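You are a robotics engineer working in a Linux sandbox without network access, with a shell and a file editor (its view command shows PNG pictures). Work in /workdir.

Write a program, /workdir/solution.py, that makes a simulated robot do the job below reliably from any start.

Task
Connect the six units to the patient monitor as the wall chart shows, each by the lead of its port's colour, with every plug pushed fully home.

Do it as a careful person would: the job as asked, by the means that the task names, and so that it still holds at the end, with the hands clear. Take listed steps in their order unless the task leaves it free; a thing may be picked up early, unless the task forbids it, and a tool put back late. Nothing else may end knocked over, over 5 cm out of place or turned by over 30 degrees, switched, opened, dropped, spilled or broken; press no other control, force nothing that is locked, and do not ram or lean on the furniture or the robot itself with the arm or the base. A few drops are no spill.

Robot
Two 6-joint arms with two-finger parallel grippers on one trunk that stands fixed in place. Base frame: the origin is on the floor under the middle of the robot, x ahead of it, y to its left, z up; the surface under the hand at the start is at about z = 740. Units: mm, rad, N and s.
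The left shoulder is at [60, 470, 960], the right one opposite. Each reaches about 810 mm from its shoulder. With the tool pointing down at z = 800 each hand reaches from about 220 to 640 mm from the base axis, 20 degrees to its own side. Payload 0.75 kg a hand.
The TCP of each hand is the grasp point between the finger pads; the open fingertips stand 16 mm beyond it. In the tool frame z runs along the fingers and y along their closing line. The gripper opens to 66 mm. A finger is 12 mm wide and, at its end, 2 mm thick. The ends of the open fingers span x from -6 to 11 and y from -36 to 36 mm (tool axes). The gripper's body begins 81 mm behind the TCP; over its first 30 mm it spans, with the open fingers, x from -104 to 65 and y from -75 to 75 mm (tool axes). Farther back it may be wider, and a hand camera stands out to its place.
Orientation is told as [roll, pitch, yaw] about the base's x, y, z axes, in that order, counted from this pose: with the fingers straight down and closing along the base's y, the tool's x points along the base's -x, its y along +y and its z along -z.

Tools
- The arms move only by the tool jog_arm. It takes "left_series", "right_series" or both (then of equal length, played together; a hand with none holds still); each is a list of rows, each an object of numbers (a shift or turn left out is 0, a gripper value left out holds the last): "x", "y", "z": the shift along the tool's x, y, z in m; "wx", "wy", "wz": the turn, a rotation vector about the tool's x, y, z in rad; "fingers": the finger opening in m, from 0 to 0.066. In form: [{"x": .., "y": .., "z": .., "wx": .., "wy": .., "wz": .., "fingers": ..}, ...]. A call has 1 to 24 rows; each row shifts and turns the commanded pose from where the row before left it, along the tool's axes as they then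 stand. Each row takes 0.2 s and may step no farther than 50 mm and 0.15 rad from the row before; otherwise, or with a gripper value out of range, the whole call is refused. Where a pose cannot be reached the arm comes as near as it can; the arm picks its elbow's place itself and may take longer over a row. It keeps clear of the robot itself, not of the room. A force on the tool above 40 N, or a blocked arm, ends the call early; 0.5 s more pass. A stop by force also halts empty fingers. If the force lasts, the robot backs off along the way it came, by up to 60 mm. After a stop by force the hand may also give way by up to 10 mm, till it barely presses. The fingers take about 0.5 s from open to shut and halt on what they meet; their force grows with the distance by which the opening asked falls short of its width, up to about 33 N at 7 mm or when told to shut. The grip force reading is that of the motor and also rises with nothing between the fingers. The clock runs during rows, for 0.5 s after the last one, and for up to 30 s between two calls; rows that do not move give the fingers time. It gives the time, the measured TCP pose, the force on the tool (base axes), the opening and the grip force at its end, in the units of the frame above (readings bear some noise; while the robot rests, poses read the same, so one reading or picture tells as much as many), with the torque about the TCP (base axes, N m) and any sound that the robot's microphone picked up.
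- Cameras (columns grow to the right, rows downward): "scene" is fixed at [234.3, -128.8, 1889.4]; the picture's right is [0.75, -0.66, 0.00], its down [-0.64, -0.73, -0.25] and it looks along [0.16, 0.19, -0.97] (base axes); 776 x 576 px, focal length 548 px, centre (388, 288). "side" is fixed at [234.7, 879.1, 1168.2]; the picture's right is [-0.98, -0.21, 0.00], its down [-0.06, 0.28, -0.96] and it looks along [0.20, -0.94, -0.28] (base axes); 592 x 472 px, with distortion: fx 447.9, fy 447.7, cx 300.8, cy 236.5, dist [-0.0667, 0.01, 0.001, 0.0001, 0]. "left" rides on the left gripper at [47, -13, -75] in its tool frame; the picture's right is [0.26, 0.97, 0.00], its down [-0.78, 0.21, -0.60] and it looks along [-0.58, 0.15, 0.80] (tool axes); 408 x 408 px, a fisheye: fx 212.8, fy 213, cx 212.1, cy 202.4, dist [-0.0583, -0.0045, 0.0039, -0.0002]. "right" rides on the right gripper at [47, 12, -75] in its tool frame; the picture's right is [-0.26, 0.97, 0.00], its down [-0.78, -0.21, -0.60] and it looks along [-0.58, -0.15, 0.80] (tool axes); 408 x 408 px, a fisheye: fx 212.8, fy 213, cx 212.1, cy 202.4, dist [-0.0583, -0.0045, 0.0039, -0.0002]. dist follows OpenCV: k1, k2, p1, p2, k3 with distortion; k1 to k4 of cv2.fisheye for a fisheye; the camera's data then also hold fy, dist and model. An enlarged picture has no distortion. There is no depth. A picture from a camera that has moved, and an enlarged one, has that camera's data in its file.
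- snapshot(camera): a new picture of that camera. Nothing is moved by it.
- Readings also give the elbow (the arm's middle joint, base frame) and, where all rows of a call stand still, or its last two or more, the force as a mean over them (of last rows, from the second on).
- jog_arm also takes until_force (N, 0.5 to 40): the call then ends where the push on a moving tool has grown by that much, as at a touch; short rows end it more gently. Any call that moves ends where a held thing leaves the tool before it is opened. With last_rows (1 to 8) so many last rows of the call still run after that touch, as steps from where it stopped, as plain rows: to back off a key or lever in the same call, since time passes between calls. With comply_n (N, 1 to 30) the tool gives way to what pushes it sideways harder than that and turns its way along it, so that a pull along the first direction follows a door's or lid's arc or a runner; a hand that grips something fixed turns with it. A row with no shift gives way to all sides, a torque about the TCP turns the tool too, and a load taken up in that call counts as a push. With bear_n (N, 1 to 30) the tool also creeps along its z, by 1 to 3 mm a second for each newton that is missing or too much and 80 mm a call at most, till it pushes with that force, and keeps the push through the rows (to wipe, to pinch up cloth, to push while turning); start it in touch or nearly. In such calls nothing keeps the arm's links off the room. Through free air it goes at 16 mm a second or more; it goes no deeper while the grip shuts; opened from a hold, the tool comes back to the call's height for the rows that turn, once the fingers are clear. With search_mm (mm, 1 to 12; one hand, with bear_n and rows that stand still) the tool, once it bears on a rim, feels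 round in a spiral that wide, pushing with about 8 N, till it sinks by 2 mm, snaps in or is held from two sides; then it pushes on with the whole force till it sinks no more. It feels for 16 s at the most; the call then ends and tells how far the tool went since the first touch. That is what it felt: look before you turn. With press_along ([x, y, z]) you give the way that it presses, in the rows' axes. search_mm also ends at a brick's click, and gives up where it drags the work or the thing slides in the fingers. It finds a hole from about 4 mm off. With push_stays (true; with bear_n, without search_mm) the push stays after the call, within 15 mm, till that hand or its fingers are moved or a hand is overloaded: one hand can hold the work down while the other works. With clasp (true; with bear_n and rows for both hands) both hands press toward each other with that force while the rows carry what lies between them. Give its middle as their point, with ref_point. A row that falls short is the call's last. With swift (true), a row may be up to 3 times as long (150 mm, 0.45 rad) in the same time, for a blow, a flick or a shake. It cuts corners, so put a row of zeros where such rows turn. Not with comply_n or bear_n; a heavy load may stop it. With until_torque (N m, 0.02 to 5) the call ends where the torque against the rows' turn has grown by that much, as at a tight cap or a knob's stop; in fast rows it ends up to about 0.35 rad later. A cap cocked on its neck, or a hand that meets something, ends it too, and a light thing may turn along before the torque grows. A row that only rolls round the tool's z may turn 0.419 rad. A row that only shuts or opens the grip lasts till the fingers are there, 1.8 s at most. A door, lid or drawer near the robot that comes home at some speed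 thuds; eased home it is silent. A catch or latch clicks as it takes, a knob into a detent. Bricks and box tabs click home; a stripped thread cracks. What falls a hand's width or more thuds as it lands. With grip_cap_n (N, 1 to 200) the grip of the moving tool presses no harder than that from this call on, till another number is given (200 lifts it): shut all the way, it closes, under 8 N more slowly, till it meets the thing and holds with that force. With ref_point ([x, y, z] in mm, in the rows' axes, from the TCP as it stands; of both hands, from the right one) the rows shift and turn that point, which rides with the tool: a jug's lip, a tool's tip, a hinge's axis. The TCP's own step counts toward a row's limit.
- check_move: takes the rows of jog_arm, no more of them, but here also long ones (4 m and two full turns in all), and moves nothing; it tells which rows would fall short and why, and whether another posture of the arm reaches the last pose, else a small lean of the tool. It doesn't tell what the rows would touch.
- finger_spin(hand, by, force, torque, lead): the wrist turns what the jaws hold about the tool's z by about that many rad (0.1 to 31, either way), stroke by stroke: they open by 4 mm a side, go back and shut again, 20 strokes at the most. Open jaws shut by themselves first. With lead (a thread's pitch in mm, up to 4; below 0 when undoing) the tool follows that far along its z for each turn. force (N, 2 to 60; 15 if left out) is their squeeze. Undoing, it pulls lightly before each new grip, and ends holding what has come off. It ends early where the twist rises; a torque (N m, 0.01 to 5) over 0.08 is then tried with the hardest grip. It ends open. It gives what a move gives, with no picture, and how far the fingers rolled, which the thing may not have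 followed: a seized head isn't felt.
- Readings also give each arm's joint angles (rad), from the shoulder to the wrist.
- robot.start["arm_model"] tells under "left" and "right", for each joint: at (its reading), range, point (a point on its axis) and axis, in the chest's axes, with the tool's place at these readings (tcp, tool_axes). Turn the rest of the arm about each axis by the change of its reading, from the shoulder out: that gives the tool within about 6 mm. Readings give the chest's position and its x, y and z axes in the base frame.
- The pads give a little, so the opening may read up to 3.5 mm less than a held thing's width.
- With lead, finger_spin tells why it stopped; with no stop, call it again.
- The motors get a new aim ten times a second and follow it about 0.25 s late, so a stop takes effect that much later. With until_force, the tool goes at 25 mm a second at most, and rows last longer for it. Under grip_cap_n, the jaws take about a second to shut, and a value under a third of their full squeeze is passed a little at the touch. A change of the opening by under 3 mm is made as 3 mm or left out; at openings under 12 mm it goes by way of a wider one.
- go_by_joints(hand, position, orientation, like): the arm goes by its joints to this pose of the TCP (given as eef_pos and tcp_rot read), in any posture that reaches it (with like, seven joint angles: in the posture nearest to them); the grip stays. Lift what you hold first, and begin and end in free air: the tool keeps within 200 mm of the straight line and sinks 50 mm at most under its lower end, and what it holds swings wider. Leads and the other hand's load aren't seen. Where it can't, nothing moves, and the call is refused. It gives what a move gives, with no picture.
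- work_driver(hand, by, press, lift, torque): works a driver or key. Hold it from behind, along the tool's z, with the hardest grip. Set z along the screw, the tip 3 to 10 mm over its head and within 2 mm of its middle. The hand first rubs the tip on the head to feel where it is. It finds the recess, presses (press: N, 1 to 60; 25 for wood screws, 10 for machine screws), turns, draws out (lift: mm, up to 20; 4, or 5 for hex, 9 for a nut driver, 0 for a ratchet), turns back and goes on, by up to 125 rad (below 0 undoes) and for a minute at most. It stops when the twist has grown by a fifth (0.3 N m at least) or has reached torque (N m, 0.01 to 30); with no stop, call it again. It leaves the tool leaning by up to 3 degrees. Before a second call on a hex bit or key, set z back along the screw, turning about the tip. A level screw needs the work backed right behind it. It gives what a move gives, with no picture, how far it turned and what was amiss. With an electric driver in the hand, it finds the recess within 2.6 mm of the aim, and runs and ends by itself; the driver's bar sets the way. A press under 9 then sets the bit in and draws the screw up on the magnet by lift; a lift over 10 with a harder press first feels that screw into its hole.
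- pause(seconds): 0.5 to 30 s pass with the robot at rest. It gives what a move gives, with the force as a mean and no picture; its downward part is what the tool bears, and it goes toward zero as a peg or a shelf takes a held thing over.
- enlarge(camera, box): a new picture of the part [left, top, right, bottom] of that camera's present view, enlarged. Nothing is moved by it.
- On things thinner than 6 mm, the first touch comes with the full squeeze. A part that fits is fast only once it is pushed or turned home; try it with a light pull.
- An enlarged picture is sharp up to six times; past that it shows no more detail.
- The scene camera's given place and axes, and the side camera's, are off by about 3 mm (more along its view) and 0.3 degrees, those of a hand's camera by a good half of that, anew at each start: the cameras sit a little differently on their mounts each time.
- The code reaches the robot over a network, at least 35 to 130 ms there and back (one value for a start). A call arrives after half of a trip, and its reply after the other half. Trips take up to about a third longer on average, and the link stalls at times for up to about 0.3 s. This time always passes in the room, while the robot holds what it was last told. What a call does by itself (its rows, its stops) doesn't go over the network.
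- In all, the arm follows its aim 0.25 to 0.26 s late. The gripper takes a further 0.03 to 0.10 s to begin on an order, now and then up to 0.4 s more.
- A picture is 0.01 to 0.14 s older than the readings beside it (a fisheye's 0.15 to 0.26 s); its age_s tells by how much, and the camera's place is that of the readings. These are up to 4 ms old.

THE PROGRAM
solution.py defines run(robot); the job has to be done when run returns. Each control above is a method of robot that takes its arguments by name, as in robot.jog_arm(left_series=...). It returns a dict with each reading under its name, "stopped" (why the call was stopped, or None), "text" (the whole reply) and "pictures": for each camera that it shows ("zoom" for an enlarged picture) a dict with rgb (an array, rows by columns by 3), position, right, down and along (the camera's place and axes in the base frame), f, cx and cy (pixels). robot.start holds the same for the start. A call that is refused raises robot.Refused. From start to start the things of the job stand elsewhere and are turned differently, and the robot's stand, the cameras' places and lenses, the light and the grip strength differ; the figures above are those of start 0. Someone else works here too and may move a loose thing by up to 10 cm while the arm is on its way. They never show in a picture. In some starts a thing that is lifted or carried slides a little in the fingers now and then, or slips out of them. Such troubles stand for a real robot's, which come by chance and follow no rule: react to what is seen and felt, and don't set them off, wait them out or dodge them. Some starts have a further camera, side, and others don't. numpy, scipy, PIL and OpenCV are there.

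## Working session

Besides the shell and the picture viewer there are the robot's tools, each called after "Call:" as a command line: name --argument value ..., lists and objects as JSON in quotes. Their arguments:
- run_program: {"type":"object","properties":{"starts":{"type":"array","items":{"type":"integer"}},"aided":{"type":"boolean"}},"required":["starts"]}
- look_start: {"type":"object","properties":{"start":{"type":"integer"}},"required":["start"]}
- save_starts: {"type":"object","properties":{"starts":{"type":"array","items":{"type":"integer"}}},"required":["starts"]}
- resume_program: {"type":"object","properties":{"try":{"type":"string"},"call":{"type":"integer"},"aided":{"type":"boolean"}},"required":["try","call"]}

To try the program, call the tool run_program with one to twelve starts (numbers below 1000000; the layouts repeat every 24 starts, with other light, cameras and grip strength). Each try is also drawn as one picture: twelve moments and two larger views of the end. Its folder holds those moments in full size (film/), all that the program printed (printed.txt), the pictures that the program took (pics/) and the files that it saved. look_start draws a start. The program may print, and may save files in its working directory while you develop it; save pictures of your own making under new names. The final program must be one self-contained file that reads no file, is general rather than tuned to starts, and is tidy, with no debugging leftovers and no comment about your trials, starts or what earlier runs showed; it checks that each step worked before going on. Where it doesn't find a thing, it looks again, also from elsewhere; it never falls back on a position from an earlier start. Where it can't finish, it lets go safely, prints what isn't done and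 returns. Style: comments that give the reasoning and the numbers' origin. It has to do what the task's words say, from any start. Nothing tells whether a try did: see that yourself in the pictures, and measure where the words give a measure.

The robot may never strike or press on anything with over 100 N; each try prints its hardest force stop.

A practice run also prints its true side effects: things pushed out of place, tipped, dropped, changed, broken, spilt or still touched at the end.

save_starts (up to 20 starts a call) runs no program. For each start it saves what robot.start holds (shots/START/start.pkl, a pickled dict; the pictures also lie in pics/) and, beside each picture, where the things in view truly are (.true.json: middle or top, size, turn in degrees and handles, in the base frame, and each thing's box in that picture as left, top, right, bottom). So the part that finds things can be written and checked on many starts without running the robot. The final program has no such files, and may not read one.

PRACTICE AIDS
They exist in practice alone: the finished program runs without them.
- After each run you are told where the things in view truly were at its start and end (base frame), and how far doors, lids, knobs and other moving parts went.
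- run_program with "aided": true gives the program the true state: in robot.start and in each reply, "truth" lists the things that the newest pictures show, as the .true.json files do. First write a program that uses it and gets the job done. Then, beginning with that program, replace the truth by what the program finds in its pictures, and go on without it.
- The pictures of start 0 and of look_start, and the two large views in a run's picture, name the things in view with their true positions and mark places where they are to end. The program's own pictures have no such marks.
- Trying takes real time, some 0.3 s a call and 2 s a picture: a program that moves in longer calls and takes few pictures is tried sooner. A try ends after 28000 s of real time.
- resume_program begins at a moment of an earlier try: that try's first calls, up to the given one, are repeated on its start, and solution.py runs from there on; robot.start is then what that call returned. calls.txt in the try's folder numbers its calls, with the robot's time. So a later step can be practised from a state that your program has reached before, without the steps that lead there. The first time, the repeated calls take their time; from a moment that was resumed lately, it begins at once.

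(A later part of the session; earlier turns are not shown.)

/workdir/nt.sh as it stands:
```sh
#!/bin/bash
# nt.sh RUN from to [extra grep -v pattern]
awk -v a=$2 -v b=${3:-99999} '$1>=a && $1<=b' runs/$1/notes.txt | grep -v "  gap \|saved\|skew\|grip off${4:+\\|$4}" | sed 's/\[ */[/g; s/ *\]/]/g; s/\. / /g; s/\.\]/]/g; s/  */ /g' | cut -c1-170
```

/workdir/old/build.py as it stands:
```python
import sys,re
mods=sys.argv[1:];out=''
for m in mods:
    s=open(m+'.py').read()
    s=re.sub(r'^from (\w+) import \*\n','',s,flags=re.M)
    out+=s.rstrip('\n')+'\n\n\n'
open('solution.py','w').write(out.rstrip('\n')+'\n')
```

```bash
cd /workdir && sed -n 262,282p src/m7_job.py && cat src/m6_ways.py
```

```text
                return
        raise Trouble(f'the {colour} port of the {label(name)} was not seen')

    def press(self, push, colour, name, daring=2):
        """Pushes a plug in, harder whenever it stalls, until it is home, the device gives way or the hand is about to
        touch the monitor. Gives whether its tip found the hole. It snaps 2 mm before it is home."""
        # A unit that stands askew bears on the rail by one corner; a push towards that corner does not turn it, and
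        # one that slants past its corners would swing it round. From 20 N on it would rear up, so it is held down.
        light = name != 'monitor'
        skew = self.skew(name) * light
        slant = -HALF_WIDTH / DEPTH * np.sign(skew) * ramp(abs(skew), .02, .06)
        most = min(36, push.strongest(HALF_WIDTH / DEPTH) + daring) if light else 36
        note('skew %.1f most %.0f' % (np.degrees(skew), most))  # DEV
        arm, force, length = push.arm, 2, 4
        monitor = [box(self.devices['monitor'], *MONITOR, 0)]
        while force < most and push.tip[0] < 100 and clearance(arm, arm.q, monitor, arm.opening)[0] > .5:
            last = arm.snapped
            try:  # the lead for the next step presses too, and the robot stops at a reading of 40 N
                made = push.step(length if norm(arm.force) < 28 else .5, force, slant, light * max(0, force - 14) / 4)
            except Trouble:
                break
from m5_scene import *

# ---------------------------------------------------------------- finding plugs, and ways to move them
RELEASE_OPENING = 28.  # clear of the neighbours on the monitor, 36 mm away
STANDOFF = 55.         # from this high over a plug the camera sees it clear of the fingers
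LIFT = 18.             # clears other plugs; lifted higher, a short lead would draw its other plug in under the held one
OVER_CABLE = 5.        # fingertips this high pass over a lying cable
HIGH_GRIP = 6.5        # a plug rides up by about 3 mm when the hand pivots on it
PAD = np.array([5., 0, 8])  # the middle of what the pads touch of a plug, in the tool frame
GAP = 25.              # between tip and device while the port is sighted
# The middle of a carry: mm away from the devices, mm up, and the share of the turn that is made by then.
DETOURS = (0, 0, .3), (0, 0, .5), (45, 5, .5), (45, 5, .9), (45, 5, .1), (0, 70, .5), (100, 30, .5)
# q: the posture over the plug; spot: where to set it down on the way, if at all; then: the grip that takes it on from
# there, unless it is let go.
Way = collections.namedtuple('Way', 'arm grip q spot then', defaults=(None, None))


def fingertips(opening):
    return lattice((0, 10), (-opening / 2 - 2, opening / 2 + 2), [15.5])


def underside(plug):
    return plug[2, 3] - np.abs(plug[2, :3]) @ (BODY - 2) - 2


class Grip(collections.namedtuple('Grip', 'tilt flipped across clear')):
    """The hand leans back by tilt degrees, towards the cable or (flipped) the tip, and is rolled against the plug by
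    across degrees. The fingertips stay clear mm over the table."""

    @property
    def width(self):
        return 2 * (np.abs(turn([np.radians(self.across), 0, 0])[1]) @ (BODY - 2) + 2)

    def leaning(self, plug):
        return rolled(plug, np.radians(self.across))

    def opening(self, plug):
        """With more than 6 mm to spare on each side, the fingers would gather up cables. A hand that leans aside opens
        less, as its lower finger meets the table, and one that has to stay over a cable slips in closely."""
        return self.width + (7 if self.clear >= OVER_CABLE else 12 if abs(self.leaning(plug)[2, 1]) < .12 else 9)

    def pose(self, plug, table):
        """The middle of the pads on the middle of the body, as far down on it as the table allows."""
        leaning, tips = self.leaning(plug), fingertips(self.opening(plug))
        R = Rotation.from_euler('yz', [-self.tilt, 180 * self.flipped], degrees=True).as_matrix() @ DOWN
        tool = leaning @ frame(R, [-.8 - (R @ PAD)[0], 0, 1 - BODY[2] - (tips @ R.T)[:, 2].min()])
        lean = abs(leaning[2, 1])  # the lower finger rises as it shuts, and the upper one must not pass over the plug
        lowest = min(table, underside(plug)) + min(self.clear, max(1.5, 9 - 16 * lean)) - 4.5 * lean
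        return shifted(tool, max(0, lowest - apply(tool, tips)[:, 2].min()) * leaning[:3, 2] / leaning[2, 2])


def on_side(colour, plug):
    """Whether a keyed plug lies so that it can only be taken by its broad faces, in which grip it fits no port."""
    return colour not in ROUND and abs(np.degrees(roll_of(plug))) >= 60


def acrosses(colour, plug):
    """How to roll the hand against a plug: square to it if the hand then leans by 30 degrees at most, else over its
    corners."""
    roll = np.degrees(roll_of(plug))
    square = [across for across in (0, 90, -90) if abs(roll + across) <= 30]
    if square and (abs(roll + square[0]) < 12 or on_side(colour, plug)):
        return square
    return square + [np.clip(roll, -most, most) - roll for most in ([0] if colour in ROUND else (30, 15, 0))
                     if most < abs(roll)]


def plugging_grips(colour, plug, name):
    """The hand stands 104 mm out towards the tall monitor, so it must lean back by 43 degrees there; from 48 degrees
    on its camera would touch the table. The units are low and allow a steeper hand."""
    return [Grip(tilt, False, across, 1) for across in acrosses(colour, plug)
            for tilt in ([45] if name == 'monitor' else (45, 35, 25))]


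def shifting_grips(colour, plug):
    """Any grip will do for laying a plug elsewhere. Those that lean aside reach plugs close to the robot's stand."""
    first = acrosses(colour, plug)[0]
    leans = ([(tilt, across) for across in acrosses(colour, plug) for tilt in (20, 0, 45, -25)]
             + [(tilt, first + side * more) for more in (12, 20, 28) for side in (-1, 1) for tilt in (0, 30)])
    return [Grip(tilt, flipped, across, HIGH_GRIP) for tilt, across in leans for flipped in (False, True)
            if abs(np.degrees(roll_of(plug)) + across) < 33]


def off_pads(held):
    """How far the hand is rolled against a plug that it holds."""
    pads = held[1, :3] * np.sign(np.cross(held[1, :3], -held[2, :3])[0])  # the way round that leaves the hand on top
    return np.arctan2(pads[2], pads[1])


def squared(held, most):
    """A held plug's frame, rolled towards the pads until it is at most so many rad off them."""
    return rolled(held, off_pads(held) - np.clip(off_pads(held), -most, most))


def for_port(colour, held):
    return squared(held, 0 if colour in ROUND else np.pi)


def plug_points(colour):
    return np.array([[BODY[0] + TIP[colour], 0, 0], [BODY[0], 9, -7], [BODY[0], -9, -7], [-BODY[0] - RELIEF, 0, -3]])


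def depth_in(corners, T):
    """How far a place lies within the outline of some points, seen from above; below 0 outside."""
    return cv2.pointPolygonTest(cv2.convexHull(np.float32(corners)[:, :2].copy()), T[:2, 3].tolist(), True)


def swung(T, angle):
    return [T @ upright([0, 0, 0], side * angle) for side in (-1, 1)]


class Leads(Bench):
    """What is known of the plugs, and the ways in which they can be moved."""

    def __init__(self, robot):
        super().__init__(robot)
        self.survey = None  # the latest whole picture of the table
        self.loose = {colour: [] for colour in COLOURS}  # each lead's loose plugs, as last seen

    def floor(self):
        """The bench's frame, at the height of a lying plug's middle."""
        return upright([*self.bench[:2, 3], self.table + BODY[2]], yaw_of(self.bench))

    def side(self, colour):
        return np.sign(self.devices[colour][1, 3] - self.bench[1, 3])

    def outward(self, colour, T):
        """How far a place lies from the monitor's middle, towards the side of a lead's unit."""
        return self.side(colour) * apply(inv(self.bench), T[:3, 3])[1]

    def heading(self, colour, plug):
        """How far a plug is turned from the ports. A lead starts out pointing to its unit's side, so a plug that points
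        at the robot is taken to have come round by that side; turned on instead of back, it would twist its lead."""
        return self.side(colour) + wrap(yaw_of(plug) - yaw_of(self.bench) - self.side(colour))

    def arc(self, colour):
        """The corners of the area over which a connected lead hangs."""
        return [apply(self.port(colour, name), [x, 0, 0]) for name in (colour, 'monitor') for x in (0, -130)]

    def arcs(self):
        return [self.arc(colour) for colour in self.colours if len(self.seats(colour)) == 2]

    def under_cables(self, P, width):
        """Whether points lie under the cable of a plug that is in: it stands out straight, in the air, for 110 mm."""
        return np.any([np.zeros(P.shape[:-1])] + [(np.abs(apply(inv(along(T, -40)), P)) < [55, width, 99]).all(-1)
                                                  for T in self.seats()], 0)

    def off_table(self, view, P):
        """Points that cannot show a loose plug: behind a device or a plug that is in, beyond the devices, past the
        table's ends, or under the robot's stand."""
        x, y, _ = np.moveaxis(apply(inv(self.floor()), P), -1, 0)
        return (self.hidden(view, P) | self.behind_seats(view, P) | (x > 40) | (np.abs(y) > 538)
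                | (crosses_box(apply(STAND[0], view.eye), apply(STAND[0], P), [0, 0, 0], STAND[1]) < 1))

    def overlook(self, y, back=150):
        """Takes a whole picture from so far back of the ports; the steeper it is, the nearer to the robot it sees."""
        target = apply(self.floor(), [-60, np.clip(y, -450, 450), 0])
        self.survey = self.face(target, [-back - 30, -40, 300], [-back + 30, 40, 360]).view()

    def spot_plugs(self, colour, fits):
        """Adds to fits the plugs that the survey hints at and an enlargement bears out, and takes the best of them
        for the lead's loose plugs. Gives how many of these are still missing or in doubt."""
        def sure():
            return [fit.pose for fit in fits if fit.share > .84]

        def new(T, others, gap):
            return len(others) < wanted and all(norm((T - other)[:2, 3]) > gap for other in others)

        wanted = 2 - len(self.seats(colour))
        middle = apply(self.floor(), [-190, apply(inv(self.floor()), self.survey.eye)[1], 0])
        for hint in find_shapes(self.survey, PLUG_SHAPE, colour, middle, 300, self.off_table):
            if new(hint, sure(), 25):
                view = self.busy.view(hint[:3, 3], 75)
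                for guess in find_shapes(view, PLUG_SHAPE, colour, hint[:3, 3], 105, self.off_table)[:3]:
                    if new(guess, sure(), 15):
                        fit = fit_loose(view, colour, guess, self.off_table)
                        note('  fit', colour, fit.hits, '%.2f' % fit.share, eul(fit.pose).round().astype(int).tolist())  # DEV
                        if fit.share > .55 and fit.hits > 55 and new(fit.pose, sure(), 15):
                            fits.append(fit)
        plugs = []
        for fit in sorted(fits, key=lambda fit: -fit.share):
            plugs += [fit.pose] * new(fit.pose, plugs, 15)
        self.loose[colour] = plugs or self.loose[colour]
        return wanted - len(sure())

    def locate(self, colour):
        """The lead's loose plugs; they are looked for where they were last seen, then all along the table."""
        floor, fits = self.floor(), []
        expected = np.mean([(inv(floor) @ T)[1, 3] for T in self.loose[colour] or [self.devices[colour]]])
        elsewhere = sorted((-420, -250, -80, 80, 250, 420), key=lambda y: abs(y - expected))
        for count, y in enumerate(2 * [expected] + elsewhere):
            self.overlook(y, (150, 60)[count % 2])
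            if not self.spot_plugs(colour, fits) or count >= 2 and any(fit.share > .84 for fit in fits):
                break
        if not fits:
            raise Trouble(f'no loose {colour} plug was found')
        return self.loose[colour]

    def grasps(self, plug, grips, arms):
        """(way, the plug in the tool frame) wherever the open hand can go down on the plug."""
        plug = raised(plug, max(0, self.table - underside(plug)))
        for grip, arm in itertools.product(grips, arms):
            tool = grip.pose(plug, self.table)
            for q in arm.postures(tool):
                free = self.free(arm, 0, opening=grip.opening(plug))
                path = abs(q[4]) > .15 and free(q[None])[0] and arm.follow(q, [raised(tool, STANDOFF)])
                if path and free(np.array(path)).all():
                    yield Way(arm, grip, path[-1]), inv(tool) @ plug

    def overhang(self, colour, plug):
        """How far a loose lead's loop, 150 mm behind its plug, would hang over the table's front edge, which runs
        280 mm or more before the monitor. From there it would pull the other plug down."""
        return max(0, -280 - apply(inv(self.floor()) @ plug, [-150, 0, 0])[0]) * (not self.seats(colour))

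    def carry_path(self, arm, colour, q, held, goal, onward, leeway=0.):
        """Postures that take a held plug level and low to goal, from where it can go on to onward; or None.

        A lead's first plug, if it is bound for a unit and points that way, goes along the table before it turns in, so
        that its cable is not drawn across the second plug. No detour takes that one farther from the first than the two
        ends of its way do.
        """
        ends = arm.postures(onward[-1] @ inv(held))
        room = self.free(arm, 0, opening=RELEASE_OPENING, leeway=leeway)
        if not ends or not room(np.array(ends)).any():
            return None
        start, floor = forward(arm.hand, q) @ held, self.floor()
        angle, points = self.heading(colour, goal) - self.heading(colour, start), apply(held, plug_points(colour))
        angles = [angle] * int(abs(angle) < 4.5) + [angle - 2 * np.pi * np.sign(angle)] * int(abs(angle) > 3.3)
        middle = (start + goal)[:3, 3] / 2
        detours = [(middle - away * floor[:3, 0] + [0, 0, up], share) for away, up, share in DETOURS]
        (x, y, _), (_, y_goal, _) = apply(inv(floor), np.array([start, goal])[:, :3, 3])
        if not self.seats(colour) and abs(y_goal) > MONITOR[1][1] and (y_goal - y) * (start[:3, 0] @ floor[:3, 1]) > 40:
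            detours[:0] = [(apply(floor, [min(x + nearer, -80), y_goal, LIFT + 5]), share)
                           for share in (.4, .15, .8) for nearer in (30, 0, 70)]
        vias = []
        for angle in angles:
            vias += sorted((upright(point, yaw_of(start) + share * angle) for point, share in detours
                            if max(share, 1 - share) * abs(angle) < 3), key=lambda via: self.overhang(colour, via))
        for via in vias:
            if any(norm(via[:3, 3] - T[:3, 3]) > max(180, *norm(np.array([start, goal])[:, :3, 3] - T[:3, 3])) + 10
                   for T in self.seats(colour)):
                continue
            path = arm.follow(q, [via @ inv(held), goal @ inv(held)])
            rest = path and arm.follow(path[-1], [T @ inv(held) for T in onward])
            if (rest and min(abs(q[4]) for q in rest) > (.12 if leeway else .2) and room(np.array(rest)).all()
                    and self.free(arm, 15, [q, path[-1]], 2 * BODY[1], points, leeway)(np.array(path)).all()):
                return path

    def approaches(self, arm, held, colour, name):
        """For carry_path: the plug's pose for the look at a port, and its poses from there until it is in. For the
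        look it is held so high that the camera sees the plate below it, and a little aside, as its cable is.
        With a round tip, the hand may lean towards its shoulder, and so reach 100 mm farther across."""
        held = for_port(colour, held)
        reach, eye = BODY[0] + TIP[colour], apply(inv(held), arm.mount[:3, 3])
        rise = PLATE[1] / 2 + 5 + BODY[2] + (eye[2] + BODY[2]) * (BODY[0] + reach + GAP) / max(40, -eye[0] - BODY[0])
        for roll in np.radians((0, 15, 30, 45) if colour in ROUND else [0]):
            port = rolled(self.port(colour, name), -arm.side * roll)
            yield (held, along(port, -reach - GAP, -6 * np.sign(eye[1]), min(rise, 95)),
                   [along(port, -reach - GAP), along(port, -BODY[0])])

    def landing(self, colour, held, spot):
        """For carry_path: the poses that set a plug down on a spot, with plug and fingertips just off the table.
        A keyed plug that is held by its broad faces is leant over, as it falls flat from 36 degrees on."""
        carried = squared(held, .4 if abs(off_pads(held)) < 1 else 0 if colour in ROUND else .8)
        tool = spot @ inv(carried)
        lowest = min(underside(tool @ held), apply(tool, fingertips(RELEASE_OPENING))[:, 2].min())
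        spot = raised(spot, self.table + 1.5 - lowest)
        return carried, raised(spot, LIFT), [spot]

    def ways_in(self, colour, plug, name, arms, leans=2):
        """(cost, way) for the ways that take a plug to a port in one go."""
        for way, held in self.grasps(plug, plugging_grips(colour, plug, name), arms):
            for lean, approach in zip(range(leans), self.approaches(way.arm, held, colour, name)):
                path = self.carry_path(way.arm, colour, way.q, *approach)
                if path:
                    # Short ways are best, a square grip, and a well bent wrist at both ends, where it must be exact.
                    yield (np.abs(np.diff([way.q] + path, axis=0)).sum() + 15 * max(0, .45 - abs(way.q[4]))
                           + 25 * max(0, .45 - abs(path[-1][4])) - .05 * way.grip.tilt + 2 * (way.q[4] < 0) + 3 * lean
                           + 5 * acrosses(colour, plug).index(way.grip.across)), way
                    break

    def spots(self, colour, plug, name):
        """Places on the open table for a plug, bare and near ones first; with each, where the plug would come to rest
        if it were let go, or None if it would spring round.

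        A lead is a springy U. It turns its plug by 0.3 degrees for each mm that the plug is moved aside, or back along
        the U, until it trails behind it. It takes back nearly all of any other turn, and a quarter of the way.
        """
        floor, port, heading = self.floor(), self.port(colour, name)[:3, 3], self.heading(colour, plug)
        x, y, _ = np.clip(apply(inv(floor), plug[:3, 3]), [-230, -480, 0], [-40, 480, 0])
        spots = [floor @ upright([x + dx, y + dy, 0], heading + yaw)
                 for dx, dy, yaw in lattice(np.r_[-150:121:30], np.r_[-570:571:30], np.radians(np.r_[-180:180:20]))
                 if -231 < x + dx < -39 and abs(y + dy) < 481 and abs(wrap(heading + yaw)) < 2]
        for seat in self.seats(colour):  # the lead is known to span its two ports, and to reach to where it is
            span = max(190, norm(seat[:3, 3] - port), norm((seat - plug)[:3, 3]) + 5)
            spots = [T for T in spots if norm((T - seat)[:3, 3]) < span]
        moves = np.array([(T - plug)[:3, 3] * [1, 1, 0] for T in spots])
        ahead, aside, _ = (moves @ level(plug)[:3, :3]).T
        natural = .005 * (aside + np.minimum(ahead, 0) * np.sign(heading) * (not self.seats(colour)))
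        trailing = np.arctan2(aside * np.sign(natural), ahead) % (2 * np.pi) + .01
        natural = trailing * np.tanh(natural / trailing)
        strains = wrap(np.array([yaw_of(T) for T in spots]) - yaw_of(floor)) - heading - natural
        zones = np.array([apply(T, lattice(np.r_[-25:36:3], np.r_[-21:22:3], [-3])) for T in spots])
        vacated = (np.abs(apply(inv(along(level(plug), -15)), zones)) < [35, 14, 99]).all(-1)
        costs = (2500 * (self.survey.clutter(zones, colour) * ~vacated).mean(1) + .6 * norm(moves) + 70 * np.abs(strains)
                 + .3 * norm(plug[:3, 3] + moves - port) + [4 * self.overhang(colour, T) for T in spots])
        costs += 300 * self.under_cables(plug[:3, 3] + moves, 25)
        for arc in self.arcs():
            costs += 200 * ramp(np.array([depth_in(arc, T) for T in spots]), -15, 25)
        for twin in self.loose[colour]:
            beside = (twin - plug)[:3, 3] * [1, 1, 0]
            if norm(beside) > 15:  # neither onto the other plug, nor across its strand
                costs += 10 * np.maximum(0, 42 - norm(moves - beside))
                costs += 2 * np.maximum(0, moves @ unit(beside)) * (norm(beside) < 90)
        kept = 1 - np.minimum(.25, 55 / (norm(moves) + 1))
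        rests = [upright(plug[:3, 3] + share * move, yaw_of(plug) + share * angle + .15 * strain)
                 if abs(strain) < .45 else None for share, move, angle, strain in zip(kept, moves, natural, strains)]
        return [(spots[i], rests[i]) for i in np.argsort(costs)]

    def holds(self, plug, grips, arms):
        """(way, the plug in the tool frame, the posture with the plug just lifted) for each arm's best grips."""
        grasps = [grasp for arm in arms for grasp in itertools.islice(self.grasps(plug, grips, [arm]), 8)]
        return [(way, held, nearest(way.arm.hand, raised(forward(way.arm.hand, way.q), LIFT - STANDOFF), way.q))
                for way, held in sorted(grasps, key=lambda grasp: grips.index(grasp[0].grip))]

    def way_to(self, colour, holds, spot):
        """The first of the holds by which the spot can be reached, or None."""
        return next((way._replace(spot=spot) for way, held, lifted in holds
                     if self.carry_path(way.arm, colour, lifted, *self.landing(colour, held, spot))), None)

    def takers(self, colour, name):
        """The arms that can put a plug into a port."""
        square = inv(Grip(45, False, 0, 1).pose(self.floor(), self.table)) @ self.floor()
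        return [arm for arm in self.arms if any(
            self.carry_path(arm, colour, q, held, goal, onward)
            for held, goal, onward in itertools.islice(self.approaches(arm, square, colour, name), 2)
            for q in arm.postures(goal @ inv(held)))]

    def way_by_pivot(self, colour, plug, name, holds=None, beyond=-np.inf):
        """A way to a spot where the hand pivots on the plug into a grip that takes it to its port; or None. The spot
        lies at least beyond mm out on the lead's side."""
        takers = self.takers(colour, name)
        holds = holds or self.holds(plug, [grip for grip in shifting_grips(colour, plug) if not grip.flipped], takers)
        takers = [arm for arm in takers if any(way.arm is arm for way, _, _ in holds)]
        for spot in [T for T, _ in self.spots(colour, plug, name) if self.outward(colour, T) > beyond] if takers else ():
            arms = [arm for arm in takers if all(any(self.ways_in(colour, T, name, [arm])) for T in swung(spot, .06))]
            onward = sorted(self.ways_in(colour, spot, name, arms), key=lambda option: option[0])
            for way, held, lifted in holds if onward else ():
                path = self.carry_path(way.arm, colour, lifted, *self.landing(colour, held, spot))
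                for _, then in onward if path else ():
                    pivot = then.arm is way.arm and way.arm.follow(
                        path[-1], [then.grip.pose(spot, self.table), forward(way.arm.hand, then.q)])
                    if (pivot and norm(pivot[-1] - then.q) < .1 and min(abs(q[4]) for q in pivot) > .15
                            and self.free(way.arm, 0, opening=RELEASE_OPENING)(np.array(pivot)).all()):
                        return way._replace(spot=spot, then=then.grip)
        return None

    def way_by_release(self, colour, plug, name, holds=None):
        """A way to a spot where the plug is let go, and where an arm that reaches its port can take it even if it swings
        by 25 degrees; or None. An arm that could grip it already, and yet found no way, is the last choice."""
        takers, least = self.takers(colour, name), 0
        if not holds:
            holds, least = self.holds(plug, shifting_grips(colour, plug), self.arms), 40
            takers = [arm for arm in takers if all(way.arm is not arm or way.grip.flipped for way, _, _ in holds)] or takers
        grips = [Grip(tilt, False, 0, HIGH_GRIP) for tilt in (20, 0, 45)]
        for spot, rest in self.spots(colour, plug, name) if holds else ():
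            if (rest is not None and norm((spot - plug)[:2, 3]) >= least
                    and all(any(self.grasps(T, grips, takers)) for T in swung(rest, .44) + [rest, spot])
                    and (way := self.way_to(colour, holds, spot))):
                return way
        return None

    def way(self, colour, plug, name):
        """The way that disturbs the lead least: straight in, else with a new grip on the way, else with the hand
        leaning far over, else by letting the plug go where a hand can take it better."""
        def way_in(leans):
            return min(self.ways_in(colour, plug, name, self.arms, leans), key=lambda option: option[0], default=[None])[-1]
        return (not on_side(colour, plug) and (way_in(2) or self.way_by_pivot(colour, plug, name) or way_in(4))
                or self.way_by_release(colour, plug, name))

    def runs_into_unit(self, colour):
        """Whether a lead's plugs point so that its loop must lie on top of a unit."""
        points = np.reshape([apply(T, lattice(np.r_[-40:-191:-10], [0], [0])) for T in self.loose[colour]], (-1, 3))
        return any((np.abs(apply(inv(along(self.devices[name], 70)), points))[:, :2] < [40, HALF_WIDTH + 10]).all(1).any()
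                   for name in self.colours)

    def way_off(self, colour):
        """(plug, way) that draws a loop off a unit: a plug goes towards the robot and turns along the table."""
        plugs = sorted(self.loose[colour], key=lambda T: T[:3, 3] @ self.bench[:3, 0])
        for gain, plug in itertools.product((100, 70, 40), plugs):
            holds = self.holds(plug, shifting_grips(colour, plug), self.arms)
            for spot, _ in self.spots(colour, plug, colour):
                x, y, _ = (spot - plug)[:3, 3] @ self.bench[:3, :3]
                if (x < -gain and abs(y) < 65 and abs(self.heading(colour, spot)) < 1.6
                        and (way := self.way_to(colour, holds, spot))):
                    return plug, way
        raise Trouble(f'the {colour} lead cannot be drawn off the unit that it lies on')

    def strands(self, colour, point):
        """Poses along the stretches of a lead's cable that lie on bare table within some 250 mm of a point."""
        floor, strands = raised(self.floor(), 2.5 - BODY[2]), []
        y = np.clip(apply(inv(floor), point)[1], -330, 330)
        for dy in (0, -170, 170):
            self.overlook(y + dy)
            for middle in apply(floor, lattice((-90, -250), [y + dy], [0])):
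                view = self.busy.view(middle, 90)
                strands += [raised(T, BODY[2] - 2.5) for T in find_shapes(view, CABLE_SHAPE, colour, middle, 105, self.off_table)
                            if view.clutter(apply(T, lattice(np.r_[-12:13:3], np.r_[-15:-5:2, 7:16:2], [0]))).mean() < .2]
        self.overlook(y)
        return strands

    def way_by_cable(self, colour, plug, strands):
        """(strand, way) to draw a plug onto the open table by its cable; a cable can pull it, but hardly push it."""
        floor, seats = self.floor(), self.seats(colour)
        moves = lattice(np.r_[-120:241:20], np.r_[-160:161:20], [0]) @ floor[:3, :3].T
        x, y, _ = apply(inv(floor), plug[:3, 3] + moves).T
        zones = moves[:, None] + apply(level(plug), lattice(np.r_[-36:37:4], np.r_[-36:37:4], [-3]))
        costs = (1500 * self.survey.clutter(zones, colour).mean(1) + .3 * norm(moves) + 9 * np.maximum(0, 60 - norm(moves))
                 + 3 * np.maximum(0, np.abs(x + 135) - 35) + 3 * np.maximum(0, np.abs(y) - 400)
                 + 300 * self.under_cables(plug[:3, 3] + moves, 30) + self.rng.uniform(0, 60, len(moves)))
        for strand in sorted(strands, key=lambda T: norm((T - along(plug, -55))[:2, 3]))[:25]:
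            holds = self.holds(strand, [grip._replace(clear=1.5) for grip in shifting_grips(colour, strand)], self.arms)
            pushes = np.maximum(0, moves @ unit((plug - strand)[:3, 3]))
            for move in moves[np.argsort(costs + 2 * pushes)[:40 * bool(holds)]]:
                spot = shifted(strand, move)
                if (all(norm((spot - T)[:3, 3]) < max(120, norm((strand - T)[:3, 3]) + 5) for T in seats)
                        and (way := self.way_to(colour, holds, spot))):
                    return strand, way
        raise Trouble(f'the {colour} lead cannot be taken by its cable')
```

```bash
cd /workdir && cat exp/e11.py exp/log.py build.py t43.py ev.sh; ./ev.sh 042_start110 0 | cut -c1-170
```

```text
def main(robot):
    fresh=robot.start['time']<1
    B=Job(robot) if fresh else again(robot)
    B.proud=getattr(B,'proud',set());B.colours=getattr(B,'sequence',None) or B.colours
    try:
        if fresh: B.prepare()
        if B.survey is None: B.insist(B.find_leads);B.todo=True
        if getattr(B,'todo',0):
            for c in sorted(B.draped): B.insist(B.draw_off,c)
            B.back_up_devices();B.sort_leads();B.todo=False
        B.connect_all()
        for y in (300,0,-300)[::int(B.busy.side)]: B.overlook(y)
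        B.finish()
    except Abort: pass
    finally: print('home',len(B.home),B.proud)
import pickle,time,traceback,os,io
np.set_printoptions(precision=2,suppress=True,linewidth=200)
class Log:
    def __init__(s,robot): s.robot=robot;s.log=[('start',{},robot.start)];s.start=robot.start;s.Refused=robot.Refused;s.t=0
    def __getattr__(s,n):
        if n.startswith('__'): raise AttributeError(n)
        def f(**k):
            t=time.time();r=getattr(s.robot,n)(**k);s.t+=time.time()-t;s.log.append((n,k,r));return r
        return f
    def save(s):
        for _,_,r in s.log:
            for p in r.get('pictures',{}).values(): p['rgb']=None
        pickle.dump(s.log,open('log.pkl','wb'))
ROBOT=None
def run(robot):
    global ROBOT
    ROBOT=robot=Log(robot);t=time.time()
    try: main(robot)
    finally:
        robot.save();print('calls',len(robot.log)-1,'real %.0f s, in calls %.0f s'%(time.time()-t,robot.t))
def eul(T): return np.r_[T[:3,3],np.degrees(Rotation.from_matrix(T[:3,:3]).as_euler('xyz'))]
def fromeul(e): return frame(Rotation.from_euler('xyz',np.radians(e[3:])).as_matrix(),e[:3])
BASE=0
def N(): return len(ROBOT.log)-1+BASE
def note(*a):
    with open('notes.txt','a') as f: print(N(),*a,file=f)

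def save(B):
    for a in B.arms: a.robot=None
    class P(pickle.Pickler):
        def persistent_id(s,o): return 'BASE' if isinstance(o,np.ndarray) and o.dtype==np.float32 and o.size>100000 and o is not getattr(getattr(B,'survey',0),'rgb',0) else o.__name__ if isinstance(o,type) and globals().get(o.__name__) is o and o.__module__==Arm.__module__ else None
    P(open('state_%d.pkl'%N(),'wb')).dump(B);note('saved')
    r=[r for _,_,r in ROBOT.log if 'left_eef_pos' in r][-1];pickle.dump((r['time'],np.add(r['left_eef_pos'],r['right_eef_pos'])),open('state_%d.key'%N(),'wb'))
    for a in B.arms: a.robot=ROBOT
def restore(run,n):
    global BASE
    class U(pickle.Unpickler):
        def persistent_load(s,p): return globals().get(p,Trouble)
    B=U(open('/workdir/runs/%s/state_%d.pkl'%(run,n),'rb')).load();BASE=n
    for a in B.arms: a.robot=ROBOT
    return B
def extra(r): return [l for l in r['text'].split('\n') if l and not l.startswith(('left_','right_','time','chest','left joints allow','right joints allow','stops so far'))]
class Abort(Exception): pass
LIMIT=[14]
def trouble_seen(B,t):
    note('TROUBLE',t);print(N(),t);LIMIT[0]-=1
    if LIMIT[0]<=0:
        B.busy.view();raise Abort
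"""python3 build.py            -> final solution.py
   python3 build.py EXP        -> src + exp/log.py + exp/EXP.py (EXP defines main(robot))"""
import sys,re,glob
files=sorted(glob.glob('src/m*.py'))
if len(sys.argv)>1: files+=['exp/log.py']+['exp/%s.py'%e for e in sys.argv[1:]]
out=''
for f in files:
    s=open(f).read()
    s=re.sub(r'^from (\w+) import \*\n+','',s,flags=re.M)
    if len(sys.argv)==1: s=re.sub(r'^.*# DEV\n','',s,flags=re.M)
    out+=s.rstrip('\n')+'\n\n\n'
open('solution.py','w').write(out.rstrip('\n')+'\n')
compile(out,'solution.py','exec')
print(len(out.split('\n')),'lines')
from rec import *
import time
def show(B,w):
    F=inv(B.floor());return w and (w.arm.hand,np.round(w.grip).astype(int).tolist(),'' if w.spot is None else eul(F@w.spot)[[0,1,5]].round().astype(int).tolist(),'pivot' if w.then else '' if w.spot is None else 'RELEASE')
def load(run,n,c):
    R=Rec(run);B=R.at(n);B.strayed=getattr(B,'strayed',{});B.tugs=getattr(B,'tugs',collections.Counter())
    s=max(i for i,(m,k,r) in enumerate(R.log[:n+1]) if m=='snapshot');B.survey=R.view(s,R.at(s))
    L=[l.replace('[',' ').replace(']',' ').replace(',',' ').split() for l in R.notes];n0=max(k for k in R.states if k<=n)
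    fs=sorted([m for m in L if m[1]=='fit' and m[2]==c and n0<=int(m[0])<=n],key=lambda m:-float(m[4]))
    P=[]
    for m in fs:
        T=fromeul(np.array(m[5:11],float))
        if len(P)<2-len(B.seats(c)) and all(norm((T-U)[:2,3])>15 for U in P): P.append(T)
    B.loose[c]=P;return R,B
if __name__=='__main__':
  for run,n,c in eval(sys.argv[1]):
    R,B=load(run,n,c);F=inv(B.floor());pairs=B.pairs(c,B.loose[c])
    hooked=B.strayed[c] and c not in SHORT and not B.seats(c);print(run,n,c,'hooked',hooked)
    for plug,name in pairs:
        t=time.time();w=hooked and B.way_by_pivot(c,plug,name,beyond=440) or B.way(c,plug,name)
        print('  ',name,eul(F@plug)[[0,1,5]].round(),'under' if B.under_cables(plug[:3,3],15) else '',[a.hand for a in B.takers(c,name)],*(show(B,w) or ['NONE']),'%.0fs'%(time.time()-t),flush=True)
#!/bin/bash
./nt.sh $1 $2 ${3:-99999} | grep "WAY\|ROUND\|TROUBLE\|FURTHER\|HOME\|STUCK\|MISSED\|AGAIN\|TUG\|ASKEW\|RESEAT\|ORDER${4:+\\|$4}" | sed 's/the \(left\|right\) arm was stopped: //; s/ roll 0$//' | cut -c1-125
156 ORDER ('orange', 'yellow', 'blue', 'red', 'black', 'green')
161 ROUND orange monitor [473 -82 745 -2 -2 -73] right [0 0 0 6] [473 -82 -33] pivot
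177 RESEAT
205 HOME orange monitor [31 0.3 -0.2]
213 WAY orange orange [446 -135 745 0 1 -69] right [25 0 0 1] 
245 HOME orange orange [32.6 -0.3 -0.7]
260 ROUND yellow yellow [388 -58 744 -3 -3 67] left [-25 0 0 6] [422 72 67] pivot
303 HOME yellow yellow [30.9 1.2 -0.8]
325 TROUBLE no loose yellow plug was found
340 ROUND yellow monitor [264 36 737 -1 2 -162] left [20 0 0 6] [323 110 -2] pivot
357 RESEAT
385 HOME yellow monitor [29.5 1.4 -0]
393 ROUND blue monitor [419 362 747 2 -1 111] left [0 0 -20 6] [409 268 91] pivot
425 MISSED blue monitor [2.3 0.8 -0]
445 HOME blue monitor [10.5 0.2 -0.3]
453 WAY blue blue [387 309 746 2 -1 98] left [45 0 0 1] 
479 HOME blue blue [18.2 -1.4 -0.3]
494 WAY red monitor [286 392 746 -0 1 80] left [45 0 0 1] 
519 HOME red monitor [10.4 1.1 -0.2]
527 ROUND red red [242 397 746 0 -1 101] left [0 0 12 6] [271 404 101] pivot
563 HOME red red [18.8 -0.4 -0.4]
573 WAY black monitor [505 -278 751 -1 5 -60] right [45 0 0 1] 
599 HOME black monitor [11.9 -0.5 -0.3]
607 WAY black black [454 -213 748 -3 1 -66] right [25 0 0 1] 
632 HOME black black [12.3 -0.2 -0.4]
644 WAY green green [434 -159 743 1 5 -96] right [25 0 0 1] 
676 HOME green green [15.8 -3 0.1]
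698 ROUND green monitor [423 113 746 1 2 123] right [30 0 -28 6] [377 41 123] pivot
716 TROUBLE the green plug is not seen in the fingers
744 ROUND green monitor [372 30 749 9 4 151] right [0 0 -12 6] [349 -5 -9] pivot
747 WAY green monitor [373 31 749 -23 1 151] right [45 0 0 1] 
772 HOME green monitor [13.9 -0.2 0]
813 AGAIN stuck
843 TROUBLE stopped (left hand): the force on the tool passed its limit at 40 N (the readings are from after the stop); the c
847 TROUBLE the blue unit is not ready for its plug
872 TROUBLE stopped (left hand): the force on the tool passed its limit at 52 N (the readings are from after the stop); the c
876 TROUBLE the blue unit is not ready for its plug
894 TUG blue [352 63 746 0 0 90] [403 26 746 0 0 90] right [20 0 0 2] [459 -44 746 0 0 90]
928 TROUBLE stopped in row 3 (left hand): the force on the tool passed its limit at 40 N (the readings are from after the sto
932 TROUBLE the blue unit is not ready for its plug
949 TUG blue [352 19 746 0 0 -80] [410 59 746 0 0 -120] right [20 1 0 2] [466 -11 746 0 0 -120]
982 TROUBLE stopped in row 9 (left hand): the force on the tool passed its limit at 54 N (the readings are from after the sto
983 TROUBLE the blue unit is not ready for its plug
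1000 TUG blue [364 -13 746 0 0 90] [418 -8 746 0 0 140] right [20 1 0 2] [470 -59 746 0 0 140]
1035 TROUBLE stopped (left hand): the force on the tool passed its limit at 44 N (the readings are from after the stop); the 
1039 TROUBLE the blue unit is not ready for its plug
1056 TUG blue [374 -32 746 0 0 60] [424 -22 746 0 0 -60] left [-25 1 0 2] [487 -29 746 0 0 -60]
1066 TROUBLE stopped in row 4 (left hand): the held thing left the tool; the commanded pose is now the measured one
1096 TROUBLE stopped (left hand): the force on the tool passed its limit at 40 N (the readings are from after the stop); the 
```

```bash
cd /workdir && ./nt.sh 042_start110 630 650 | cut -c1-170; ls runs/042_start110/*.pkl | head -50; OMP_NUM_THREADS=1 python3 t43.py "[('042_start110',644,'green')]"
```

```text
630 push 1.5 17 [9.9 -0.3 -0.4 0.1 0.3 -0.4] [-28 1 2] 1.00 16.7
631 push 0.5 20 [11.9 -0.4 -0.4 -0.1 0 0] [-30 -0 0] 1.00 16.7 heard: snap
632 push 0.5 20 [12.3 -0.2 -0.4 0 0.2 -0.1] [-34 -0 3] 1.00 16.7
632 HOME black black [12.3 -0.2 -0.4] roll 0
637 port green 96 1.00 [3.26 -4.81 1.95 -0.01 0.07 3.16]
642 fit green 72 0.91 [434, -159, 743, 1, 5, -96]
644 WAY green green [434 -159 743 1 5 -96] right [25 0 0 1] 
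646 standoff 84 0.82 [2.9 -1.4 4.2 0.9 -3.5 0] [432 -162 747 2 2 -96]
646 beside 1.01
648 near 86 0.89 [-0.1 -0.2 0.8 -1 1.5 -0.2] [432.3 -161.4 748 1 4.5 -96.4]
runs/042_start110/log.pkl
runs/042_start110/state_1028.pkl
runs/042_start110/state_1040.pkl
runs/042_start110/state_1084.pkl
runs/042_start110/state_156.pkl
runs/042_start110/state_185.pkl
runs/042_start110/state_208.pkl
runs/042_start110/state_225.pkl
runs/042_start110/state_248.pkl
runs/042_start110/state_282.pkl
runs/042_start110/state_306.pkl
runs/042_start110/state_331.pkl
runs/042_start110/state_367.pkl
runs/042_start110/state_388.pkl
runs/042_start110/state_414.pkl
runs/042_start110/state_431.pkl
runs/042_start110/state_448.pkl
runs/042_start110/state_463.pkl
runs/042_start110/state_482.pkl
runs/042_start110/state_506.pkl
runs/042_start110/state_522.pkl
runs/042_start110/state_53.pkl
runs/042_start110/state_546.pkl
runs/042_start110/state_566.pkl
runs/042_start110/state_584.pkl
runs/042_start110/state_602.pkl
runs/042_start110/state_617.pkl
runs/042_start110/state_635.pkl
runs/042_start110/state_658.pkl
runs/042_start110/state_679.pkl
runs/042_start110/state_738.pkl
runs/042_start110/state_758.pkl
runs/042_start110/state_775.pkl
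runs/042_start110/state_834.pkl
runs/042_start110/state_861.pkl
runs/042_start110/state_877.pkl
runs/042_start110/state_922.pkl
runs/042_start110/state_933.pkl
runs/042_start110/state_977.pkl
runs/042_start110/state_984.pkl
042_start110 644 green hooked True
   green [-149. -160. -108.]  ['right'] right [20, 0, 0, 6] [-119, -460, -88] pivot 2s
```

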